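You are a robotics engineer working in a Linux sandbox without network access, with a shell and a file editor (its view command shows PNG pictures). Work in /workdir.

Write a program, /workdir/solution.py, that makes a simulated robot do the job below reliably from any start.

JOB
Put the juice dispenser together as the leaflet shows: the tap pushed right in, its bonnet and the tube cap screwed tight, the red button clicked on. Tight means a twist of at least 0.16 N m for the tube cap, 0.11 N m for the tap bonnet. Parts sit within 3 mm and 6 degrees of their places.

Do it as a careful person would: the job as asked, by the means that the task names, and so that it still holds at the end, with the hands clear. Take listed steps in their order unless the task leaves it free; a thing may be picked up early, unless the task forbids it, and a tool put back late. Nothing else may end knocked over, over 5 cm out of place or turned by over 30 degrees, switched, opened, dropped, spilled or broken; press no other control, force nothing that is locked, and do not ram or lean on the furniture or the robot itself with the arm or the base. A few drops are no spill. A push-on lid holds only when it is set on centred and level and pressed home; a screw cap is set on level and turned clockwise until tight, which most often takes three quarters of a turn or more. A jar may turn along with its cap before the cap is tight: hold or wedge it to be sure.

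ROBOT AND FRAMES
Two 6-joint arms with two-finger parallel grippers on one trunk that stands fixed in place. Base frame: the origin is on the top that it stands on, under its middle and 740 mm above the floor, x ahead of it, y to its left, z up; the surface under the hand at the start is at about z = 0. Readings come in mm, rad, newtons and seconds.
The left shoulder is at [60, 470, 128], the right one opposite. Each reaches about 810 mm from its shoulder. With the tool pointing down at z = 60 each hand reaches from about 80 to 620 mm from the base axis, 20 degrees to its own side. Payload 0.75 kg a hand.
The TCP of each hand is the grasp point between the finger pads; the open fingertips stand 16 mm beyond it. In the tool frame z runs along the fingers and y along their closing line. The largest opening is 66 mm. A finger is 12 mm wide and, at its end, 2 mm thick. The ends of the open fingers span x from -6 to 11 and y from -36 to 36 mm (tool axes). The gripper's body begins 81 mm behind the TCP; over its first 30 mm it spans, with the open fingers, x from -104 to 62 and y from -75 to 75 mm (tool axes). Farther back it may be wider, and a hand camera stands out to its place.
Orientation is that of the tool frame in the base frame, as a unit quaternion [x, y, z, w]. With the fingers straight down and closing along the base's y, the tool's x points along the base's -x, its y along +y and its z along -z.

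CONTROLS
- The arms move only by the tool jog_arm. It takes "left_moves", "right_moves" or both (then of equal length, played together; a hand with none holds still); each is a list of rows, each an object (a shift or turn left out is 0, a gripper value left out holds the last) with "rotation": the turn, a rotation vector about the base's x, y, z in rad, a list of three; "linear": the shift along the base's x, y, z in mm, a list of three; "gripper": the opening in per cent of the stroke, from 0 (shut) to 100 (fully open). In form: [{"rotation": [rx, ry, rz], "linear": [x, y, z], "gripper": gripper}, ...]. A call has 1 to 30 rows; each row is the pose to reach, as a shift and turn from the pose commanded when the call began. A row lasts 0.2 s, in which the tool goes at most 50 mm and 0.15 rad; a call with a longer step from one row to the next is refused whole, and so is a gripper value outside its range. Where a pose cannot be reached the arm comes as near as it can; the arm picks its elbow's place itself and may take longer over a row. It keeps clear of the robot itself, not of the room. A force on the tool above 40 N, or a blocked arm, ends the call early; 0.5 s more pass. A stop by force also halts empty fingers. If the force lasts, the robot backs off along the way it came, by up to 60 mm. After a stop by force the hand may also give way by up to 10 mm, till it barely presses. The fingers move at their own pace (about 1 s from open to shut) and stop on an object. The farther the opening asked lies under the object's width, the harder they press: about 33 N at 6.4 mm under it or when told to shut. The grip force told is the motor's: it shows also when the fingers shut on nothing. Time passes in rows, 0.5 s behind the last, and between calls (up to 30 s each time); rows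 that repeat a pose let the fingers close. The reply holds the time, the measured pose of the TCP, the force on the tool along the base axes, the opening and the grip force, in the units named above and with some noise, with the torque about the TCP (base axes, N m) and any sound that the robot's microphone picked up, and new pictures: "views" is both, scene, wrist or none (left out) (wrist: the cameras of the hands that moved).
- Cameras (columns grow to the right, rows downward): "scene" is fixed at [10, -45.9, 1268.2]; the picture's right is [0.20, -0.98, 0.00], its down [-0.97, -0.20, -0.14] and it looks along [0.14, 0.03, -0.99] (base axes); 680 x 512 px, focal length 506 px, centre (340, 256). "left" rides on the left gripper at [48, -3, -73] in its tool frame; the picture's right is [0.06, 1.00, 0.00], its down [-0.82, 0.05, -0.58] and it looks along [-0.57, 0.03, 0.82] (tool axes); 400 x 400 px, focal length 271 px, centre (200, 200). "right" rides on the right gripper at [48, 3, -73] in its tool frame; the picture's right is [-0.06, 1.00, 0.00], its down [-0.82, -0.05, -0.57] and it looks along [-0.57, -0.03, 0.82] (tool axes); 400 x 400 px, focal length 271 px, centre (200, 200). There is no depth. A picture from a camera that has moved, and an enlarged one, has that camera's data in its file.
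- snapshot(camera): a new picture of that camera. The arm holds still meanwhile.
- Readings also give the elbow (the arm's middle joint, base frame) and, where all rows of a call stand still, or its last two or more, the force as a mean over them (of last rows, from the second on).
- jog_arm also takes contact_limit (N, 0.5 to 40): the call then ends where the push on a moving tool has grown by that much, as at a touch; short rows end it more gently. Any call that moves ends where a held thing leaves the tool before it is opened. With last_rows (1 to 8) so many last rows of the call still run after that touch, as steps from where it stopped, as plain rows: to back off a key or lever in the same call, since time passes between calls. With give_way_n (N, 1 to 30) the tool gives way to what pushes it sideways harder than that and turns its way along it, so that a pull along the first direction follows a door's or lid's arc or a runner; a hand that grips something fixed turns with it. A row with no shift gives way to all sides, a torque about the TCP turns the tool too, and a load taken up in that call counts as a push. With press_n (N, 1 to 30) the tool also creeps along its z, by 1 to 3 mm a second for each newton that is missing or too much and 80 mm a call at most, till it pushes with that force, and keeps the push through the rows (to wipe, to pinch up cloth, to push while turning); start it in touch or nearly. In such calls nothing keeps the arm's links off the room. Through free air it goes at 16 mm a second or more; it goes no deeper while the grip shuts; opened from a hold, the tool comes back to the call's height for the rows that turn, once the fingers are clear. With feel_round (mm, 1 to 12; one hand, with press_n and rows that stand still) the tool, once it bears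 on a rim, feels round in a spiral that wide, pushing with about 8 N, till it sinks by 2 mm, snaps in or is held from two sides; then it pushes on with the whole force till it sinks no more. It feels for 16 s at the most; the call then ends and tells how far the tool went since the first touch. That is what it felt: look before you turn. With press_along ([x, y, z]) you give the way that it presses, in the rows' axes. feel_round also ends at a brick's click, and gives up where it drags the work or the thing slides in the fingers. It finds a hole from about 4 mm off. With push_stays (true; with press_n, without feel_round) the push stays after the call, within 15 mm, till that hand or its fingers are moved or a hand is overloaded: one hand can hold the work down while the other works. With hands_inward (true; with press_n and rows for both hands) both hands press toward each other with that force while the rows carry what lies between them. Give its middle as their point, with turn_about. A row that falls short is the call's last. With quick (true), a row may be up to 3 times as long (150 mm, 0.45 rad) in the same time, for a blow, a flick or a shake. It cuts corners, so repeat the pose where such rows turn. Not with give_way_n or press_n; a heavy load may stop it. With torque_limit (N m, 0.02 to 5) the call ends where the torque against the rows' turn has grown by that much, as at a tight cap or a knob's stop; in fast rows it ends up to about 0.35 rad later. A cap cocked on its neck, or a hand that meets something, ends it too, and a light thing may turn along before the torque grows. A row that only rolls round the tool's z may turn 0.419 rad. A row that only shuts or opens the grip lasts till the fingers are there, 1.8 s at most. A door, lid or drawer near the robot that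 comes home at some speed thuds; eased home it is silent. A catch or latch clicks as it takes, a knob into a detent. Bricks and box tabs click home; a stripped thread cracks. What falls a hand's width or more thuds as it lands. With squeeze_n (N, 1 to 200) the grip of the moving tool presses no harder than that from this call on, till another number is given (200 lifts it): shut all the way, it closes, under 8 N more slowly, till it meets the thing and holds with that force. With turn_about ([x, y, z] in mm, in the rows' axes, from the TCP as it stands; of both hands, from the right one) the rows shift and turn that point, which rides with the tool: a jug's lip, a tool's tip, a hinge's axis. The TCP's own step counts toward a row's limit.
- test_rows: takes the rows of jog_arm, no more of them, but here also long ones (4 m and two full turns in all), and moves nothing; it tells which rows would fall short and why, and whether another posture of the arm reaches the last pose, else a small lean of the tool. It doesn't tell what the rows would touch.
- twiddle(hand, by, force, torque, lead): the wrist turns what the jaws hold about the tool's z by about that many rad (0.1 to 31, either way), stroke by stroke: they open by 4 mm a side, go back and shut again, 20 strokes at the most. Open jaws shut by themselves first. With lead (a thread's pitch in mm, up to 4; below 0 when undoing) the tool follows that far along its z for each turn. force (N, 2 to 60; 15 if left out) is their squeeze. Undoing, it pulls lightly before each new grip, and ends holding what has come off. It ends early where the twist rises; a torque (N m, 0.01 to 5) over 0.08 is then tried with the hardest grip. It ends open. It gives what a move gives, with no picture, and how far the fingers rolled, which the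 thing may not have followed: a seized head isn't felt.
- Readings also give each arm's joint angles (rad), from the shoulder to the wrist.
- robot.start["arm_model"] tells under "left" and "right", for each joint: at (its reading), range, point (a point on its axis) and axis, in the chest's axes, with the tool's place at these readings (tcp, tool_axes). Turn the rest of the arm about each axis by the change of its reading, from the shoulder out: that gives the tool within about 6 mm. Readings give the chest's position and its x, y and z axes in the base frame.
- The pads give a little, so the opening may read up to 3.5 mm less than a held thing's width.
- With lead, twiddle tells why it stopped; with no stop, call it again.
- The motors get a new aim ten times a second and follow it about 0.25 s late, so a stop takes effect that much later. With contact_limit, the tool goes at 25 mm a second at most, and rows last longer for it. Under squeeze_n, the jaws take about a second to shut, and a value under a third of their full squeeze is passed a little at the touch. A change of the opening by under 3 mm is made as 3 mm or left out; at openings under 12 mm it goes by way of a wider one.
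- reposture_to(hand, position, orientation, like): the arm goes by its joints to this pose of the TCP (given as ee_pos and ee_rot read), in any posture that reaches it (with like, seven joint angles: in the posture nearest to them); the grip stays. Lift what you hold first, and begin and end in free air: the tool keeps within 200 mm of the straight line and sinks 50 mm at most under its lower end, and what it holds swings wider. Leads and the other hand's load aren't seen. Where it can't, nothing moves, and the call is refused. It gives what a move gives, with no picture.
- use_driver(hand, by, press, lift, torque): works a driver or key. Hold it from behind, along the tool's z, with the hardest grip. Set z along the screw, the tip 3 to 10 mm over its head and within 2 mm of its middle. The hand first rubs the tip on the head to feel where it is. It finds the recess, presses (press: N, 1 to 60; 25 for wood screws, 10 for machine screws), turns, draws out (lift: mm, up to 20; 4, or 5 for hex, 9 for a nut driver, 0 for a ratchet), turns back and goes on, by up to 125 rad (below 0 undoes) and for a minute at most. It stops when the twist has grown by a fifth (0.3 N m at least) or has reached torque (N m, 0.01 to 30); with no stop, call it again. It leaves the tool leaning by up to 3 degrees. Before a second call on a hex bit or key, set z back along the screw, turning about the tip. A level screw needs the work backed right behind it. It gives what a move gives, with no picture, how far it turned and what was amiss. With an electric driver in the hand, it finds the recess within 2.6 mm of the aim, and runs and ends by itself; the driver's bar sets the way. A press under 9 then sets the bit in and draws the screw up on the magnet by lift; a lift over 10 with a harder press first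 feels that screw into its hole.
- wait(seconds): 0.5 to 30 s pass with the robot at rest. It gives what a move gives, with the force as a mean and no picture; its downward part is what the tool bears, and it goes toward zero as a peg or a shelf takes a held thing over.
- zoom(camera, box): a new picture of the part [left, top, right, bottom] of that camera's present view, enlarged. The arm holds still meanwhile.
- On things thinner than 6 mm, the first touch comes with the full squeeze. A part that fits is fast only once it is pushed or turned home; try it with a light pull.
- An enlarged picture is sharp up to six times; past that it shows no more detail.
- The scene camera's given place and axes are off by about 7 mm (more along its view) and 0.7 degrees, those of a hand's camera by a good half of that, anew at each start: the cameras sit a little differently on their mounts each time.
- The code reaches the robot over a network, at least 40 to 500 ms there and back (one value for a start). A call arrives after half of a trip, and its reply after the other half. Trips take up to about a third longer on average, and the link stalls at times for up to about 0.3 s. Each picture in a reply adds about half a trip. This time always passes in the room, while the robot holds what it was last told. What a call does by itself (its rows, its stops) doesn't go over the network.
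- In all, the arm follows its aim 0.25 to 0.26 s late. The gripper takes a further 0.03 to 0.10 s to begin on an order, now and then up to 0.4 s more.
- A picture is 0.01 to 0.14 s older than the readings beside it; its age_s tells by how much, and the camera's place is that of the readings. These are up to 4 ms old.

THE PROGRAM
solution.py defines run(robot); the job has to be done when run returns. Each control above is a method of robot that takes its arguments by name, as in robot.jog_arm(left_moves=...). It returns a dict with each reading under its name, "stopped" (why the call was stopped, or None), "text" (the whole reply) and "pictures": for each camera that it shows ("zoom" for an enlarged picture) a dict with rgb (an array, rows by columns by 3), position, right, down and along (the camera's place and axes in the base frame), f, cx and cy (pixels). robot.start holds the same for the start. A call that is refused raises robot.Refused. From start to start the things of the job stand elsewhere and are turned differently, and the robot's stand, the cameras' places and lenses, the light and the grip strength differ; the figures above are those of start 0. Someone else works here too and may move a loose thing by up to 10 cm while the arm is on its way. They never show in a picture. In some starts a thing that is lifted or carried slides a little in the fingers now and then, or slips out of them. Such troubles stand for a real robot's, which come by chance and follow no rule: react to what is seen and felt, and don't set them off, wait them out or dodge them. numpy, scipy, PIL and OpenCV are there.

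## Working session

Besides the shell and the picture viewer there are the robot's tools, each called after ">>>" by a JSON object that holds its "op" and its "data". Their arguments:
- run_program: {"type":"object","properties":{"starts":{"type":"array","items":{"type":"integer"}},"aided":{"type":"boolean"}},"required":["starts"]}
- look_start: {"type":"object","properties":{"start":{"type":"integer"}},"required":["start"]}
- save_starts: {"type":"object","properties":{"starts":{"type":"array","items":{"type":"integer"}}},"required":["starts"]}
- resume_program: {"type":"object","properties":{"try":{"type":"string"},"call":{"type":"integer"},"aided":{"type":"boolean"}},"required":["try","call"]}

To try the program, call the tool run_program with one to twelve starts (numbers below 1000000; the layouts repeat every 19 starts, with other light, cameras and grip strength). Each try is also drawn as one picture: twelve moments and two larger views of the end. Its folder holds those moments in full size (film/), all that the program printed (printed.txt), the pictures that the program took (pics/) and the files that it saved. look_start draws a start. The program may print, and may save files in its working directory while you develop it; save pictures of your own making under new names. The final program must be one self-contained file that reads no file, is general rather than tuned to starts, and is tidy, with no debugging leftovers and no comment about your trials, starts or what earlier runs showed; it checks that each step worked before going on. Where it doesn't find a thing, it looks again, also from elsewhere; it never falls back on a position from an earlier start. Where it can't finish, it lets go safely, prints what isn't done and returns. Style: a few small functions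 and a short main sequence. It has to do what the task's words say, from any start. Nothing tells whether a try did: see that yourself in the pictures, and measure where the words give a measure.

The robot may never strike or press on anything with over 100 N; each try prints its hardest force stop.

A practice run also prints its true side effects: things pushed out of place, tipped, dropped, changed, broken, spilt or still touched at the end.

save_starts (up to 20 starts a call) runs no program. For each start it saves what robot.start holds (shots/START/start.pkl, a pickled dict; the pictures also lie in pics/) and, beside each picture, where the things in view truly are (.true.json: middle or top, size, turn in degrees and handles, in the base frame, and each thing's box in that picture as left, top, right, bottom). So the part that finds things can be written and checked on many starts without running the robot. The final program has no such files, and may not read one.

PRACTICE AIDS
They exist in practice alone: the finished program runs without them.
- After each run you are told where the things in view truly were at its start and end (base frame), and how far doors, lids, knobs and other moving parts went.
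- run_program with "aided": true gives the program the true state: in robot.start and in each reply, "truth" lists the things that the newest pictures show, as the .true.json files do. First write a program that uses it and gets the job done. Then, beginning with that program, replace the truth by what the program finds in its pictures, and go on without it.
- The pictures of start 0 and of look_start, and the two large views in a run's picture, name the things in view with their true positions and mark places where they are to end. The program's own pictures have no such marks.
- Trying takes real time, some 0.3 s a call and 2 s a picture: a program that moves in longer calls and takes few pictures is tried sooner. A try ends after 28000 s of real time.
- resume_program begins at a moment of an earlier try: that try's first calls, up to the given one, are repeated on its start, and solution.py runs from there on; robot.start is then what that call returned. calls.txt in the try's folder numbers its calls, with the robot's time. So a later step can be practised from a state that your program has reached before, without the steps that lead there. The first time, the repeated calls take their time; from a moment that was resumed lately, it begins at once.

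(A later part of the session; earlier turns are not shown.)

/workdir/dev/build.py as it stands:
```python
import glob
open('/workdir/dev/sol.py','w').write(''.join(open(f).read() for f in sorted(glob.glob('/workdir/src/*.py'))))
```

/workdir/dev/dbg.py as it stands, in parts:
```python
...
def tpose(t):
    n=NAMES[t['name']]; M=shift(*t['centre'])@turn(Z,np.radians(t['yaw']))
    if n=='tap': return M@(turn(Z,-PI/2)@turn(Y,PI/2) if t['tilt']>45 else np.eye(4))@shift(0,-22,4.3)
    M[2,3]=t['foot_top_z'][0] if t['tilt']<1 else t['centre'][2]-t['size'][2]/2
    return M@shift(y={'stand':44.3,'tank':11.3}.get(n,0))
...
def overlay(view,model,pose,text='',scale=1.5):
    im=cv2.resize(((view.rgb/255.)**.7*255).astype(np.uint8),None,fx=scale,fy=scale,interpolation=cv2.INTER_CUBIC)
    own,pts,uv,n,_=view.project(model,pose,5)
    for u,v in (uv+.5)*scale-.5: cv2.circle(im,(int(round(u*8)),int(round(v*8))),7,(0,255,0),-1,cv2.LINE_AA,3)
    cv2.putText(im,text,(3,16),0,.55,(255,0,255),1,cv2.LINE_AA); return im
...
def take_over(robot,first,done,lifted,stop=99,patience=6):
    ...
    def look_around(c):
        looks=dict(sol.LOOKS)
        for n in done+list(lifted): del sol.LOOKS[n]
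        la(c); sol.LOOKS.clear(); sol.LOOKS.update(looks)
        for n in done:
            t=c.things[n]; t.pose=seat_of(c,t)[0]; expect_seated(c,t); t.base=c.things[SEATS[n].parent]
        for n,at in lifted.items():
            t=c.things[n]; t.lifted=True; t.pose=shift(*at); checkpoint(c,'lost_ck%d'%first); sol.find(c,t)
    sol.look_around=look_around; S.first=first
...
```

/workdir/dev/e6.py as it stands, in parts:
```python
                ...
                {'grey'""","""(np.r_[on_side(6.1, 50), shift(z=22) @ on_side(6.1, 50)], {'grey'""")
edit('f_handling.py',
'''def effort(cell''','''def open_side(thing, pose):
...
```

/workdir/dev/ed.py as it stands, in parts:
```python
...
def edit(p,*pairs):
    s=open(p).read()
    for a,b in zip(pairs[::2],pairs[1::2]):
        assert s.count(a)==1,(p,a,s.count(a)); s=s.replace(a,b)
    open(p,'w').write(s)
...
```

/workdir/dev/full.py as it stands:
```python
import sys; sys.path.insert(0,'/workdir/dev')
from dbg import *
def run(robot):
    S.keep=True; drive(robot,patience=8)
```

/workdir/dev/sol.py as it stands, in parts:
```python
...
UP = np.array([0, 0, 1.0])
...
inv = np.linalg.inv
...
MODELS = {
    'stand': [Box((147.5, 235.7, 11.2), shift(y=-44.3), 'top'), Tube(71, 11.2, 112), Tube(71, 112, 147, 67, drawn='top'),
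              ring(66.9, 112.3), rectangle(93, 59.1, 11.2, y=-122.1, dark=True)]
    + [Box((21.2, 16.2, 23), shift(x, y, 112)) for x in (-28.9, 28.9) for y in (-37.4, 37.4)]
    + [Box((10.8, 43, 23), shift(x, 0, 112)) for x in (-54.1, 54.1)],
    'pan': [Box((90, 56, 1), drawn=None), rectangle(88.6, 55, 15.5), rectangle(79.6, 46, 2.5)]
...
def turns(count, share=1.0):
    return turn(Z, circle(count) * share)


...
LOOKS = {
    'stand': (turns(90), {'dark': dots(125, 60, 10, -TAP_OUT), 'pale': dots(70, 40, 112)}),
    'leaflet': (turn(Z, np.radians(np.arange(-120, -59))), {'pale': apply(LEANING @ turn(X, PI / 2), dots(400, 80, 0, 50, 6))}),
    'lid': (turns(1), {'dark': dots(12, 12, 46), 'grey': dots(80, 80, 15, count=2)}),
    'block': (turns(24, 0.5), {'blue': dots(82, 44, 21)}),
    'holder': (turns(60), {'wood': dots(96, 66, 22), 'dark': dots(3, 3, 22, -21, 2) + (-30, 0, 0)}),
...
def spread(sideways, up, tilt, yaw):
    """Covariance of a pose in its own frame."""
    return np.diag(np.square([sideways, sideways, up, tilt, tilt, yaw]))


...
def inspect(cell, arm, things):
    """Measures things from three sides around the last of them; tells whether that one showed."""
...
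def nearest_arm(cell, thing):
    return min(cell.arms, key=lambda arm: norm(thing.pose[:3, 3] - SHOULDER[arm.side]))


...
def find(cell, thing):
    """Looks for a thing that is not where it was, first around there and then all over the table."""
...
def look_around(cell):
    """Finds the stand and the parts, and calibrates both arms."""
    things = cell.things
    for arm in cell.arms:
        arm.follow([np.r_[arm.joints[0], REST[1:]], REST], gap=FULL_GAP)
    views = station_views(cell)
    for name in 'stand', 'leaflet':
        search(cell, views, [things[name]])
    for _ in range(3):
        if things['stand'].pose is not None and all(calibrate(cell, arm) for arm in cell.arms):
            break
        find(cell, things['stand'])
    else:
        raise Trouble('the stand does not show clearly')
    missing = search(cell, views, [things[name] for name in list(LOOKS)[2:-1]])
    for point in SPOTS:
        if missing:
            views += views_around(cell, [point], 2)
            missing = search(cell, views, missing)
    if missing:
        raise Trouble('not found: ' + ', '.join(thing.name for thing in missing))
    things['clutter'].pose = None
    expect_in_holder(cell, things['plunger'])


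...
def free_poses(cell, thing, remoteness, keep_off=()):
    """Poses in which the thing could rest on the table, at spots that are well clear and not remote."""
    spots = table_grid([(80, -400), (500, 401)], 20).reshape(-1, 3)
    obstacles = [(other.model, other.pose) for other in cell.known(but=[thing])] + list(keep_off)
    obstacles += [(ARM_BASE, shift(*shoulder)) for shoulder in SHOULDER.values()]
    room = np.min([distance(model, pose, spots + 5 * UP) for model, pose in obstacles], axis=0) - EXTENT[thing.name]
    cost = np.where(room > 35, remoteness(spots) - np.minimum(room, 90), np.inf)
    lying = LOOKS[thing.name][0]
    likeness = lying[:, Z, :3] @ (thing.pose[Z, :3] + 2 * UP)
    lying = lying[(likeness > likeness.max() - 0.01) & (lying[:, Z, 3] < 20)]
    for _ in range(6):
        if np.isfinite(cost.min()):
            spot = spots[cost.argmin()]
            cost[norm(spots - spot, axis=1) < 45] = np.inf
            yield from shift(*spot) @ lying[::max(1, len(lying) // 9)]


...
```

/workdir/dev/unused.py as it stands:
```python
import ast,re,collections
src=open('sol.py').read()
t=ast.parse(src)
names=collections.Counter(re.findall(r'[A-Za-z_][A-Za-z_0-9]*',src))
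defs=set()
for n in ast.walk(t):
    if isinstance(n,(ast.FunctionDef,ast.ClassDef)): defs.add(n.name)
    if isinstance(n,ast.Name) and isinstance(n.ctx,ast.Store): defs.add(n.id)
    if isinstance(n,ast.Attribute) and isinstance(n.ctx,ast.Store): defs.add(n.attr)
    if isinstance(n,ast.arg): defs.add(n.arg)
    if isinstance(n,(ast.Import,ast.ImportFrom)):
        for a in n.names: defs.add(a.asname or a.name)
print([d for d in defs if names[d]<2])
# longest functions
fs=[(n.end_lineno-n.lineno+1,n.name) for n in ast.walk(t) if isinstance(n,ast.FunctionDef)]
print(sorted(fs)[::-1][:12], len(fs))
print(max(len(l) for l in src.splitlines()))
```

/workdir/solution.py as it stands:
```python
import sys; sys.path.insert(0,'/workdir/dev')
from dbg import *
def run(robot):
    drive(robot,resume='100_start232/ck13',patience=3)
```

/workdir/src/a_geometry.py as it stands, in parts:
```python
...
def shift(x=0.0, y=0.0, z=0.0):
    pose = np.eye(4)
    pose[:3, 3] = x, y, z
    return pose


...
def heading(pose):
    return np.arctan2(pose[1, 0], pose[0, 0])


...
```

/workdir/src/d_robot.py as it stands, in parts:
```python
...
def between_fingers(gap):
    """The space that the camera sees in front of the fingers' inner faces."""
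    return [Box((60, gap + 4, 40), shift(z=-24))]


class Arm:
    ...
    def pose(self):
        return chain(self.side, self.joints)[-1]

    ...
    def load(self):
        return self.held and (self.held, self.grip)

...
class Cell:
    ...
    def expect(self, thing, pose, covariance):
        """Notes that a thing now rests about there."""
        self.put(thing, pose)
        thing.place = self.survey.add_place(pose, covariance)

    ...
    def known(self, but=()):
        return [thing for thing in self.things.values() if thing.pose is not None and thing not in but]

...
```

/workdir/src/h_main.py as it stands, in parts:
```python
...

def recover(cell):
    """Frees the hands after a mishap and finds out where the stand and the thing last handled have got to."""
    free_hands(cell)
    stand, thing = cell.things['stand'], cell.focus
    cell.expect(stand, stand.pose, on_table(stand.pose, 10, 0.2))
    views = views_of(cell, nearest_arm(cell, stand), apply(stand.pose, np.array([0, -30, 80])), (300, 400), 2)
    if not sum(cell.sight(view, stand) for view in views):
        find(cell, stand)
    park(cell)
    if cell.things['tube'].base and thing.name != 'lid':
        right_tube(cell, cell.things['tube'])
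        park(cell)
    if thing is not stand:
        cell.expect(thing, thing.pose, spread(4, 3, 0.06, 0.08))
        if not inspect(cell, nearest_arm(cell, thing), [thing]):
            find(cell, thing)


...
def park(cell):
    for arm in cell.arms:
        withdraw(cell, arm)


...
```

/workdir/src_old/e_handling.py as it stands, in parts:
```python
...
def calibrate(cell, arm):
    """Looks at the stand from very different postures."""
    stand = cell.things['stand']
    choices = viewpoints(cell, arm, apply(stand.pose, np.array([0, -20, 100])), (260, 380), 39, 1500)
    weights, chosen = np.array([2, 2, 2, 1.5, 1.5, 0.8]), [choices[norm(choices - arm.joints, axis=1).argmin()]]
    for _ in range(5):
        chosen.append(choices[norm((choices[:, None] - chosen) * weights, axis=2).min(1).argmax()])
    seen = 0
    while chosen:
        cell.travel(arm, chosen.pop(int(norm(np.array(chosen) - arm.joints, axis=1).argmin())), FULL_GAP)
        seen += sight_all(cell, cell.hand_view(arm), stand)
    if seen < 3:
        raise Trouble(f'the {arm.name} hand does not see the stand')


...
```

```bash
cd /workdir/dev; cat > t35.py <<'E'
import pickle,glob,numpy as np,cv2
from dbg import *
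from held_lib import *
E
sed -n 1,40p held_lib.py; ./lg 100_start228 "=== STEP 1" "=== STEP 2" | head -70
```

```text
from held_set import *
class V(View):
    def __init__(s,a):
        s.rgb,s.f,s.centre=a['rgb'],a['f'],a['centre']; s.size=np.array(s.rgb.shape[1::-1])
        s.image=cv2.GaussianBlur(16*np.sqrt(s.rgb.astype(np.float32)+8),(0,0),0.7)
        s.mask=a['mask'].astype(np.uint8); s.blockers=[(sol.MODELS[n],p) for n,p in a['blockers']]; s.maps=None; s.table=None; s.stance=None; s.jaws=sol.between_fingers(a['gap']),inv(a['mount'])
def chains(*names): return [c for n in names for c in pickle.load(open('/workdir/dev/held/%s.pkl'%n,'rb'))]
def crop(view,model,pose,size=450,text='',pad=1.5):
    uv=view.project(model,pose,5)[2]; c=(uv.min(0)+uv.max(0))/2; r=max(np.ptp(uv,axis=0).max()/2*pad,25); s=size/2/r
    im=cv2.warpAffine(((view.rgb/255.)**.7*255).astype(np.uint8),np.array([[s,0,size/2-s*c[0]],[0,s,size/2-s*c[1]]]),(size,size),flags=cv2.INTER_CUBIC)
    for u,v in (uv-c)*s+size/2: cv2.circle(im,(int(round(u*8)),int(round(v*8))),9,(0,255,0),-1,cv2.LINE_AA,3)
    cv2.putText(im,text,(3,16),0,.5,(255,0,255),1,cv2.LINE_AA); return im
def save(ims,cols=4):
    while len(ims)%cols: ims.append(ims[0]*0)
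    cv2.imwrite('/workdir/pics/a.png',np.vstack([np.hstack(ims[i:i+cols]) for i in range(0,len(ims),cols)])[...,::-1])
=== STEP 1 fit the drip grid #210 t433
> fit grid #210 t433
-> fetch grid #210 t433
--> pick left grid #210 t433
 fit 39 rest ok l grid score 0.83 n 366 sur 0.4 moved [0.6 -0.9 0. 0. -0.1 0. ] vs truth [-0.7 -0.5 0. 0. -0.1 -0.6]
 !! #214 STOP: stopped in row 1 (left hand): the force on the tool passed its limit at 46 N (the readings are from after the stop); the commanded pose is now the measured one | stopped in row 1 (left 
XXXX pick raised: stopped in row 1 (left hand): the force on the tool passed its limit at 46 N (the readings are from after the stop); the commanded pose is now the measured one ['pick', 'seize', 'set
> recover #214 t441
 fit 40 rest ok l stand score 0.73 n 468 sur 0.9 moved [-0.3 0.2 -0.4 0.1 0.2 -0.1] vs truth [0.6 3.8 0.2 0.2 0. -1.1]
 fit 41 rest ok l stand score 0.77 n 445 sur 1.5 moved [0.9 -0.8 0.1 -0.4 -0.1 0.1] vs truth [1.3 3.1 0.6 -0.2 -0.1 -1. ]
 fit 42 rest ok l grid score 0.76 n 498 sur 0.2 moved [-0.5 -0.4 -0.3 -0.5 -0.1 0.1] vs truth [-1.2 -0.9 -0.3 -0.4 -0.2 -0.5]
 fit 43 rest ok l grid score 0.65 n 547 sur 2.2 moved [0.1 0.2 -0.6 1. -0.3 0.1] vs truth [-1.1 -0.7 -0.8 0.6 -0.4 -0.4]
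 fit 44 rest ok l grid score 0.61 n 523 sur 1.9 moved [0.2 1. 0.6 -0.4 -0.1 -0.2] vs truth [-1. 0. -0.1 -0. -0.4 -0.7]
=== STEP 1 fit the drip grid #239 t510
> fit grid #239 t510
-> fetch grid #239 t510
--> pick left grid #239 t510
 fit 45 rest ok l grid score 0.82 n 368 sur 0.2 moved [0.7 0. 0.2 -0. 0. -0.1] vs truth [-0.5 -0.4 -0.1 0.1 -0.4 -0.6]
 !! #244 STOP: stopped in row 1 (left hand): the force on the tool passed its limit at 50 N (the readings are from after the stop); the commanded pose is now the measured one | stopped in row 1 (left 
XXXX pick raised: stopped in row 1 (left hand): the force on the tool passed its limit at 50 N (the readings are from after the stop); the commanded pose is now the measured one ['pick', 'seize', 'set
> recover #244 t518
 fit 46 rest ok l stand score 0.74 n 493 sur 1.4 moved [-0.7 0.3 -0.3 0.4 0.2 -0.1] vs truth [0.7 3.4 0.2 0.2 0.1 -1.1]
 fit 47 rest ok l stand score 0.78 n 480 sur 1.0 moved [0.5 -0.2 -0. -0.2 -0.1 0.2] vs truth [1.1 3. 0.4 -0.2 -0.1 -0.9]
 fit 48 rest ok l grid score 0.79 n 496 sur 0.3 moved [-0.6 -0.3 -0.3 0.2 0.6 -0.1] vs truth [-1. -0.6 -0.5 0.3 0.3 -0.7]
 fit 49 rest ok l grid score 0.75 n 521 sur 1.5 moved [-0.2 -0.2 -0.1 0.5 -0.3 0.2] vs truth [-1.2 -0.9 -0.6 0.7 -0.1 -0.5]
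 fit 50 rest ok l grid score 0.72 n 498 sur 0.5 moved [-0. 0.4 -0.1 -0. 0.1 0.1] vs truth [-1.1 -0.5 -0.7 0.6 0.1 -0.5]
=== STEP 1 fit the drip grid #269 t583
> fit grid #269 t583
-> fetch grid #269 t583
--> pick left grid #269 t583
 fit 51 rest ok l grid score 0.74 n 380 sur 0.5 moved [-0.9 0. 0. -0.2 0. -0.1] vs truth [-2. -0.6 -0.6 0.5 0.1 -0.7]
 !! #273 STOP: stopped in row 4 (left hand): the force on the tool passed its limit at 46 N (the readings are from after the stop); the commanded pose is now the measured one | stopped in row 4 (left 
XXXX pick raised: stopped in row 4 (left hand): the force on the tool passed its limit at 46 N (the readings are from after the stop); the commanded pose is now the measured one ['pick', 'seize', 'gli
> recover #273 t594
 fit 52 rest ok l stand score 0.74 n 481 sur 1.4 moved [-0.5 0.4 -0.3 0.4 0.2 -0.1] vs truth [0.6 3.3 0.1 0.2 0.1 -1.1]
 fit 53 rest ok l stand score 0.77 n 472 sur 0.9 moved [0.2 0.5 -0.2 -0.2 -0.1 0.1] vs truth [0.7 3.5 0.2 -0.3 -0.1 -1. ]
 fit 54 rest ok l grid score 0.83 n 510 sur 0.3 moved [0.9 0.2 0.1 -0.5 0.1 0. ] vs truth [-1.1 -0.5 -0.5 -0.1 0.2 -0.6]
 fit 55 rest ok l grid score 0.76 n 525 sur 1.3 moved [-0.2 -0.1 0.1 0.7 -0.2 0. ] vs truth [-1.3 -0.5 -0.4 0.6 0. -0.6]
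 fit 56 rest ok l grid score 0.72 n 543 sur 0.6 moved [0.1 -0. 0.1 -0. 0.1 0.1] vs truth [-1.1 -0.5 -0.3 0.5 0.1 -0.5]
=== STEP 1 fit the drip grid #298 t660
> fit grid #298 t660
-> fetch grid #298 t660
--> pick left grid #298 t660
 fit 57 rest ok l grid score 0.74 n 383 sur 0.3 moved [-0.5 -0.1 -0.2 -0.1 0. -0.1] vs truth [-1.7 -0.6 -0.5 0.4 0.1 -0.7]
 !! #302 STOP: stopped in row 4 (left hand): the force on the tool passed its limit at 41 N (the readings are from after the stop); the commanded pose is now the measured one | stopped in row 4 (left 
XXXX pick raised: stopped in row 4 (left hand): the force on the tool passed its limit at 41 N (the readings are from after the stop); the commanded pose is now the measured one ['pick', 'seize', 'gli
> recover #302 t672
 fit 58 rest ok l stand score 0.74 n 484 sur 1.3 moved [-0.1 -0. -0.2 0.4 0.1 -0.1] vs truth [0.6 3.5 -0. 0.1 0. -1. ]
 fit 59 rest ok l stand score 0.78 n 502 sur 0.9 moved [0.5 -0.3 0.2 -0.2 -0.1 0.2] vs truth [1. 2.9 0.3 -0.2 -0.1 -0.9]
 fit 60 rest ok l grid score 0.82 n 496 sur 0.2 moved [0.5 -0.2 0.2 0.1 -0. -0.2] vs truth [-1.2 -0.8 -0.3 0.5 0.1 -0.8]
 fit 61 rest ok l grid score 0.65 n 519 sur 1.0 moved [0.3 0.3 -0.1 -0.3 -0.2 0.2] vs truth [-0.9 -0.5 -0.4 0.2 -0.1 -0.6]
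 fit 62 rest ok l grid score 0.76 n 513 sur 1.0 moved [-0.7 -0. -0.1 0.2 0.3 -0.1] vs truth [-1.6 -0.7 -0.5 0.5 0.2 -0.8]
=== STEP 1 fit the drip grid #325 t734
> fit grid #325 t734
-> fetch grid #325 t734
--> pick left grid #325 t734
 fit 63 rest ok l grid score 0.74 n 384 sur 0.4 moved [-0.5 0. -0.1 -0.1 0. 0.1] vs truth [-1.8 -0.7 -0.6 0.3 0.1 -0.6]
 fit 64 rest ok l grid score 0.74 n 434 sur 0.3 moved [-0.1 0.2 0.1 -0.1 0. 0. ] vs truth [-1.9 -0.5 -0.5 0.2 0.2 -0.6]
 fit 65 held ok l grid score 0.71 n 452 sur 0.7 moved [-0.2 -0.2 0.7 -0. 0.2 0.1] vs truth [-2.6 -1.2 -0.1 0.3 1.2 -0.3]
 [0.57, 0.71, 0.69, 0.67, 0.67, 0.44]
-> insert left #336 t753
 fit 66 held ok l grid score 0.81 n 453 sur 0.8 moved [0.1 0.4 -0.1 -0.2 -0.3 0. ] vs truth [-3.7 3.7 -0.9 -0.2 0.2 -0.6]
 [0.72, 0.81, 0.81, 0.78, 0.73, 0.5]
 fit 67 rest ok l stand score 0.76 n 82 sur 1.3 moved [-1. 0.7 0.5 0. 0. -0. ] vs truth [-0.1 3.8 0.6 -0.1 -0. -1. ]
 fit 68 held ok l grid score 0.81 n 453 sur 0.5 moved [-0. -0.3 0. -0.1 -0.1 0. ] vs truth [-2.6 3.9 -0.9 -0. 0.6 -0.9]
 [0.76, 0.81, 0.8, 0.78, 0.73, 0.5]
 fit 69 rest ok l stand score 0.67 n 62 sur 0.8 moved [-0.4 0. 0.6 -0. 0. -0. ] vs truth [-0.2 3.5 0.7 -0.2 -0. -1. ]
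--> enter left #343 t768
--< enter True
-> release left #357 t784
```

```bash
cd /workdir/dev; cat > t35.py <<'E'
import pickle,glob,numpy as np,cv2
from dbg import *
class V(View):
    def __init__(s,a):
        s.rgb,s.f,s.centre=a['rgb'],a['f'],a['centre']; s.size=np.array(s.rgb.shape[1::-1])
        s.image=cv2.GaussianBlur(16*np.sqrt(s.rgb.astype(np.float32)+8),(0,0),0.7)
        s.mask=a['mask'].astype(np.uint8); s.blockers=[]; s.maps=None; s.table=None; s.stance=None; s.jaws=sol.between_fingers(1),np.eye(4)
ims=[]
for k in 0,1,2:
    cell,calls,tr=pickle.load(open('/workdir/runs/100_start228/ck%d.pkl'%k,'rb'))
    print(k,calls,cell.things['tank'].pose[:3,3],np.degrees(heading(cell.things['tank'].pose)),tpose(tr['tank'])[:3,3],tr['tank']['yaw'])
    if k==1: est=cell.things['tank'].pose; t1=tpose(tr['tank'])
    if k==2: t2=tpose(tr['tank'])
for n in 39,45,63:
    a=pickle.load(open('/workdir/runs/100_start228/fit/p%03d_grid.pkl'%n,'rb')); v=V(a)
    ims.append(np.vstack([overlay(v,MODELS['tank'],inv(a['camera'])@p,'%d %s'%(n,s),1.2) for p,s in((est,'est'),(t2,'later truth'))]))
cv2.imwrite('/workdir/pics/a.png',np.hstack(ims)[...,::-1])
E
PYTHONPATH=.:$PYTHONPATH python3 t35.py
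```

```text
0 60 [427.8 199.3  -0.1] -126.32782065835391 [430.6 201.    0. ] -122.0
1 210 [477.8 279.4  -0.1] -143.10722586949856 [480. 282.   0.] -135.0
2 370 [477.8 279.4  -0.1] -143.10722586949856 [447.3 326.3   0. ] -133.0
```

View /workdir/pics/a.png

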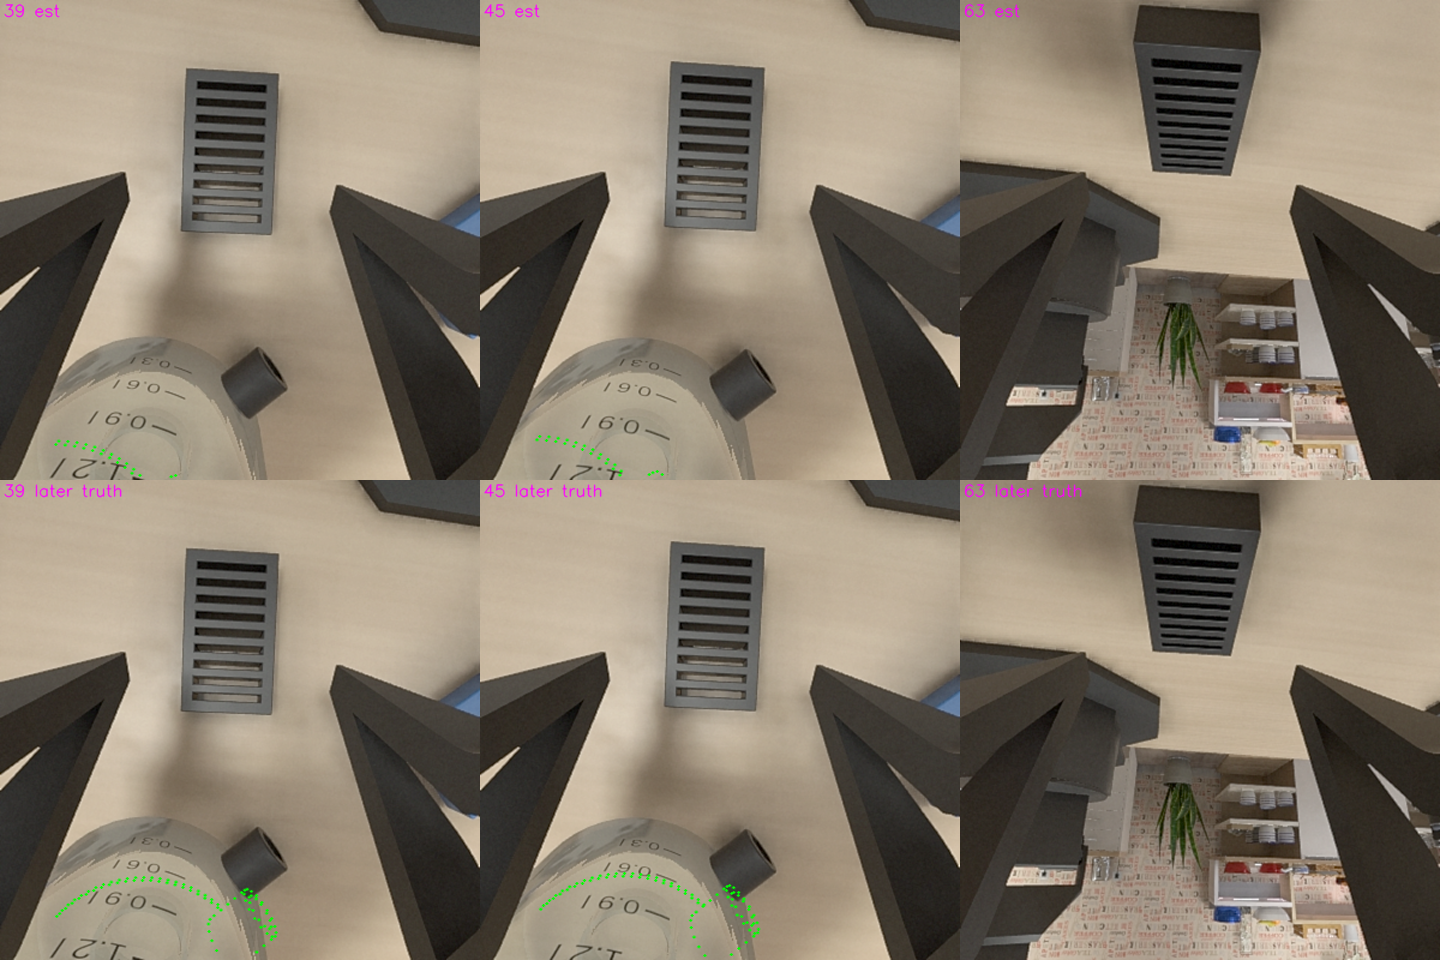

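```bash
cd /workdir/dev; cat ed.py; cat > /tmp/e.py <<'E'
from ed import *
edit('g_steps',"""    for _ in range(3):
        seated = is_seated""","""    for _ in range(5):
        seated = is_seated""")
edit('h_main',"""finds out where the stand and the thing last handled have got to.\"\"\"""","""finds the stand, the thing last handled and the tall loose things again.\"\"\"""",
"""    stand, thing = cell.things['stand'], cell.focus
""","""    stand, focus = cell.things['stand'], cell.focus
""",
"""thing.name != 'lid':""","""focus.name != 'lid':""",
"""    if thing is not stand:
        cell.expect(thing, thing.pose, spread(4, 3, 0.06, 0.08))
        if not inspect(cell, nearest_arm(cell, thing), [thing]):
            find(cell, thing)
""","""    for thing in cell.known(but=[stand]):
        if thing is focus or thing.name in ('tank', 'tube') and not thing.base:
            cell.expect(thing, thing.pose, spread(4, 3, 0.06, 0.08))
            if not inspect(cell, nearest_arm(cell, thing), [thing]):
                thing.disturbed = True
                find(cell, thing)
            park(cell)
""","""                recover(cell)
                park(cell)
""","""                recover(cell)
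""")
edit('f_handling',"""    lying = LOOKS[thing.name][0]
    likeness = lying[:, Z, :3] @ (thing.pose[Z, :3] + 2 * UP)
    lying = lying[(likeness > likeness.max() - 0.01) & (lying[:, Z, 3] < 20)]
""","""    rests = LOOKS[thing.name][0]
    likeness = rests[:, Z, :3] @ (thing.pose[Z, :3] + 2 * UP)
    rests = rests[(likeness > likeness.max() - 0.01) & (rests[:, Z, 3] < 20)]
    if thing.name == 'plunger':
        rests = np.r_[turns(1), rests]
""","shift(*spot) @ lying[::max(1, len(lying) // 9)]","shift(*spot) @ rests[::max(1, len(rests) // 9)]")
E
PYTHONPATH=.:$PYTHONPATH python3 /tmp/e.py; sed -i 's/thing.disturbed = True/thing.lifted = True/' ../src/h_main.py; grep -n "lifted" ../src/*; grep -n "\.lens" ../src/*; python3 build.py; python3 unused.py; sed -n 1,60p rv.py
```

```text
import os; os.chdir('/workdir/src')
def edit(p,*pairs):
    s=open(p).read()
    for a,b in zip(pairs[::2],pairs[1::2]):
        assert s.count(a)==1,(p,a,s.count(a)); s=s.replace(a,b)
    open(p,'w').write(s)
def swap(p,start,end,new):
    s=open(p).read(); a=s.index(start); b=s.index(end,a+1) if end else len(s); open(p,'w').write(s[:a]+new+s[b:])
../src/c_vision.py:227:    def candidates(self, name, lifted):
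../src/c_vision.py:228:        """The likeliest poses of a thing, each after its score; one that has been lifted may have fallen over."""
../src/c_vision.py:230:        poses = poses[lifted | (poses[:, Z, Z] > poses[:, Z, Z].max() - 0.5)]
../src/d_robot.py:231:        self.lifted = False
../src/e_looking.py:114:            hints[thing] += overhead.candidates(thing.name, thing.lifted)
../src/f_handling.py:84:    arm.held, arm.grip, thing.base, thing.lifted = thing, grip, None, True
../src/d_robot.py:54:        self.lens = View(cell.robot.start['pictures'][name], self)
../src/d_robot.py:273:        lens, mount = arm.lens, self.survey.mount(arm.lens.stance)
../src/d_robot.py:275:            view = arm.lens = View(self.call('snapshot', camera=arm.name)['pictures'][arm.name], arm)
../src/g_steps.py:77:    (seat, out), target, lens = seat_of(cell, arm.held), cell.things[SEATS[arm.held.name].parent], arm.lens
[]
[(32, 'route'), (27, 'drag'), (27, '__init__'), (25, 'push_home'), (23, 'look_around'), (22, 'search'), (21, 'viewpoints'), (21, 'solve'), (21, 'clearance'), (20, 'enter'), (19, 'right_tube'), (18, 'sight_held')] 187
139
import json,glob,types
from dbg import *
def views_from(run,cell,lo,hi):
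    out=[]
    for f in sorted(glob.glob('/workdir/runs/%s/pics/*.json'%run)):
        n,side=f.split('/')[-1][:-5].split('_')[:2]
        if not lo<=int(n)<=hi or side not in('left','right'): continue
        arm=getattr(cell,side); p=json.load(open(f)); p['rgb']=cv2.imread(f[:-4]+'png')[...,::-1]
        u,_,v=np.linalg.svd(np.c_[p['right'],p['down'],p['along']]); cam=shift(*p['position']); cam[:3,:3]=u@v
        a=types.SimpleNamespace(side=arm.side,reading=cam@inv(arm.lens.stance.mount)); a.q=joints_for(arm.side,a.reading)
        view=View(p,a); mount=cell.survey.mount(view.stance)
        for s in -1,1:
            c=apply(inv(mount),finger_corners(66,s,1.2))
            for x,y in zip(c[:8],c[1:]): view.cover(np.r_[x,y])
        out.append(view)
    return out
if __name__=='__main__':
    for d in sorted(glob.glob('/workdir/runs/%s*/ck0.pkl'%sys.argv[1])):
        run=d.split('/')[-2]; cell=restore(None,run+'/ck0'); views=views_from(run,cell,1,200)[:12]; t=cell.things[sys.argv[2]]; old=t.pose; t0=time.time()
        res=[]; sp=sol.support
        def sup(c,v,th,pose):
            r=sp(c,v,th,pose); res.append('%.2f%s'%(r[0],'U' if pose[2,2]>.5 else 'D' if pose[2,2]<-.5 else 'L')); return r
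        sol.support=sup; search(cell,views,[t]); sol.support=sp
        print(run,t.pose is not None and (t.pose-old)[:3,3],*res,'%.0fs'%(time.time()-t0),flush=True)Traceback (most recent call last):
  File "/tmp/e.py", line 2, in <module>
    edit('g_steps',"""    for _ in range(3):
    ~~~~^^^^^^^^^^^^^^^^^^^^^^^^^^^^^^^^^^^^
            seated = is_seated""","""    for _ in range(5):
            ^^^^^^^^^^^^^^^^^^^^^^^^^^^^^^^^^^^^^^^^^^^^^^^
            seated = is_seated""")
            ^^^^^^^^^^^^^^^^^^^^^^
  File "/workdir/dev/ed.py", line 3, in edit
    s=open(p).read()
      ~~~~^^^
FileNotFoundError: [Errno 2] No such file or directory: 'g_steps'
```

```bash
cd /workdir/dev; sed -i "s/edit('g_steps'/edit('g_steps.py'/; s/edit('h_main'/edit('h_main.py'/; s/edit('f_handling'/edit('f_handling.py'/" /tmp/e.py; PYTHONPATH=.:$PYTHONPATH python3 /tmp/e.py; sed -i 's/\blifted\b/disturbed/g' ../src/*.py; sed -i 's/t\.lifted=True/t.disturbed=True/' dbg.py; sed -i "s/view=View(p,a); mount=cell.survey.mount(view.stance)/view=View(p,a); mount=cell.survey.mount(view.stance); view.jaws=between_fingers(66),inv(mount)/" rv.py;  grep -n "disturbed" ../src/*; python3 build.py; python3 unused.py; export PYTHONPATH=.:$PYTHONPATH; (python3 rv.py 100 pan > /tmp/pan.txt 2>&1 &  python3 rv.py 100 grid > /tmp/grid.txt 2>&1; wait); cat /tmp/pan.txt /tmp/grid.txt
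```

```text
../src/c_vision.py:227:    def candidates(self, name, disturbed):
../src/c_vision.py:228:        """The likeliest poses of a thing, each after its score; one that has been disturbed may have fallen over."""
../src/c_vision.py:230:        poses = poses[disturbed | (poses[:, Z, Z] > poses[:, Z, Z].max() - 0.5)]
../src/d_robot.py:231:        self.disturbed = False
../src/e_looking.py:114:            hints[thing] += overhead.candidates(thing.name, thing.disturbed)
../src/f_handling.py:84:    arm.held, arm.grip, thing.base, thing.disturbed = thing, grip, None, True
../src/h_main.py:34:                thing.disturbed = True
[]
[(32, 'route'), (27, 'drag'), (27, '__init__'), (25, 'push_home'), (23, 'look_around'), (22, 'search'), (21, 'viewpoints'), (21, 'solve'), (21, 'clearance'), (20, 'enter'), (19, 'right_tube'), (19, 'recover')] 187
139
100_start220 [ 0.2 -0.2 -0.1] 0.83U 0.50U 0.51U 0.17U 0.25U 0.02U 2s
100_start221 [0.8 1.5 0. ] 0.68U 0.01U 0.02U 0.52U 0.01U 0.40U 2s
100_start222 [ 0.2 -0.9 -0.1] 0.61U 0.09U 0.03U 0.37U 0.44U 0.34U 2s
100_start223 [2.  0.3 0.1] 0.74U 0.02U 0.30U 0.34U 0.35U 0.02U 2s
100_start224 [-0.7  0.1  0.1] 0.71U 0.00U 0.34U 0.34U 0.23U 0.09U 2s
100_start225 [ 2.3  0.2 -0.1] 0.56U 0.09U 0.06U 0.37U 0.35U 0.01U 2s
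100_start226 [ 0.4 -0.1 -0. ] 0.61U 0.41U 0.28U 0.31U 0.33U 0.32U 2s
100_start227 [-0.2 -1.2  0.1] 0.76U 0.46U 0.47U 0.01U 0.00U 0.00U 2s
100_start228 [ 0.3 -0.3  0.1] 0.66U 0.10U 0.38U 0.36U 0.11U 0.22U 2s
100_start229 [-0.6  0.4 -0. ] 0.80U 0.41U 0.50U 0.00U 0.32U 0.25U 2s
100_start231 [ 1.  -0.3 -0. ] 0.70U 0.10U 0.15U 0.41U 0.00U 0.13U 2s
100_start232 [ 0.3 -0.3  0. ] 0.91U 0.00U 0.41U 0.53U 0.34U 0.31U 3s
100_start220 [-0.1 -0.5 -0.1] 0.98U 0.58U 0.38U 1.00U 0.29U 0.31U 0.96U 0.99U 0.97U 0.75U 0.98U 0.84U 0.54U 0.43U 11s
100_start221 [-0.1  0.7 -0. ] 0.78U 0.00U 0.45U 0.63U 0.01U 0.00U 0.49U 0.76U 0.79U 0.65U 0.00U 0.00U 0.00U 0.00U 10s
100_start222 [ 0.2 -0.2 -0. ] 0.89U 0.51U 0.40U 0.38U 0.72U 0.02U 0.87U 0.89U 0.86U 0.61U 0.88U 0.67U 0.43U 0.35U 11s
100_start223 [ 0.3 -1.3 -0.3] 0.89U 0.66U 0.89U 0.02U 0.14U 0.02U 0.89U 0.89U 0.88U 0.67U 0.88U 0.87U 0.41U 0.36U 8s
100_start224 [-0.2 -0.2 -0. ] 0.65U 0.02U 0.03U 0.04U 0.05U 0.38U 0.41U 0.65U 0.60U 0.43U 0.02U 0.03U 0.02U 0.03U 10s
100_start225 [0.4 0.3 0. ] 0.88U 0.47U 0.51U 0.00U 0.10U 0.01U 0.71U 0.87U 0.86U 0.84U 0.87U 0.85U 0.40U 0.33U 8s
100_start226 [-0.3  0.1 -0.1] 0.91U 0.76U 0.68U 0.00U 0.00U 0.01U 0.77U 0.91U 0.91U 0.86U 0.43U 0.49U 0.91U 0.91U 10s
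100_start227 [ 0.5 -0.3 -0.1] 0.92U 0.65U 0.55U 0.02U 0.01U 0.06U 0.90U 0.92U 0.90U 0.72U 0.92U 0.91U 0.44U 0.43U 9s
100_start228 [-0.3 -0.1 -0. ] 0.87U 0.58U 0.70U 0.05U 0.03U 0.06U 0.77U 0.86U 0.87U 0.72U 0.39U 0.44U 0.85U 0.87U 13s
100_start229 [-0.3  0.1 -0. ] 1.00U 0.59U 0.61U 0.05U 0.00U 0.01U 0.97U 1.00U 1.00U 0.87U 0.36U 0.55U 0.84U 0.94U 10s
100_start231 [ 0.1 -0.4 -0. ] 0.96U 0.53U 0.72U 0.40U 0.01U 0.47U 0.91U 0.97U 0.94U 0.78U 0.95U 0.93U 0.44U 0.36U 11s
100_start232 [ 0.  -0.1 -0. ] 0.99U 0.74U 0.72U 0.35U 0.02U 0.11U 0.61U 0.96U 0.98U 0.92U 0.41U 0.50U 0.79U 0.84U 12s
```

```bash
cd /workdir; cp dev/sol.py dev/v102.py; cp dev/full.py solution.py
```

```text
(no output)
```

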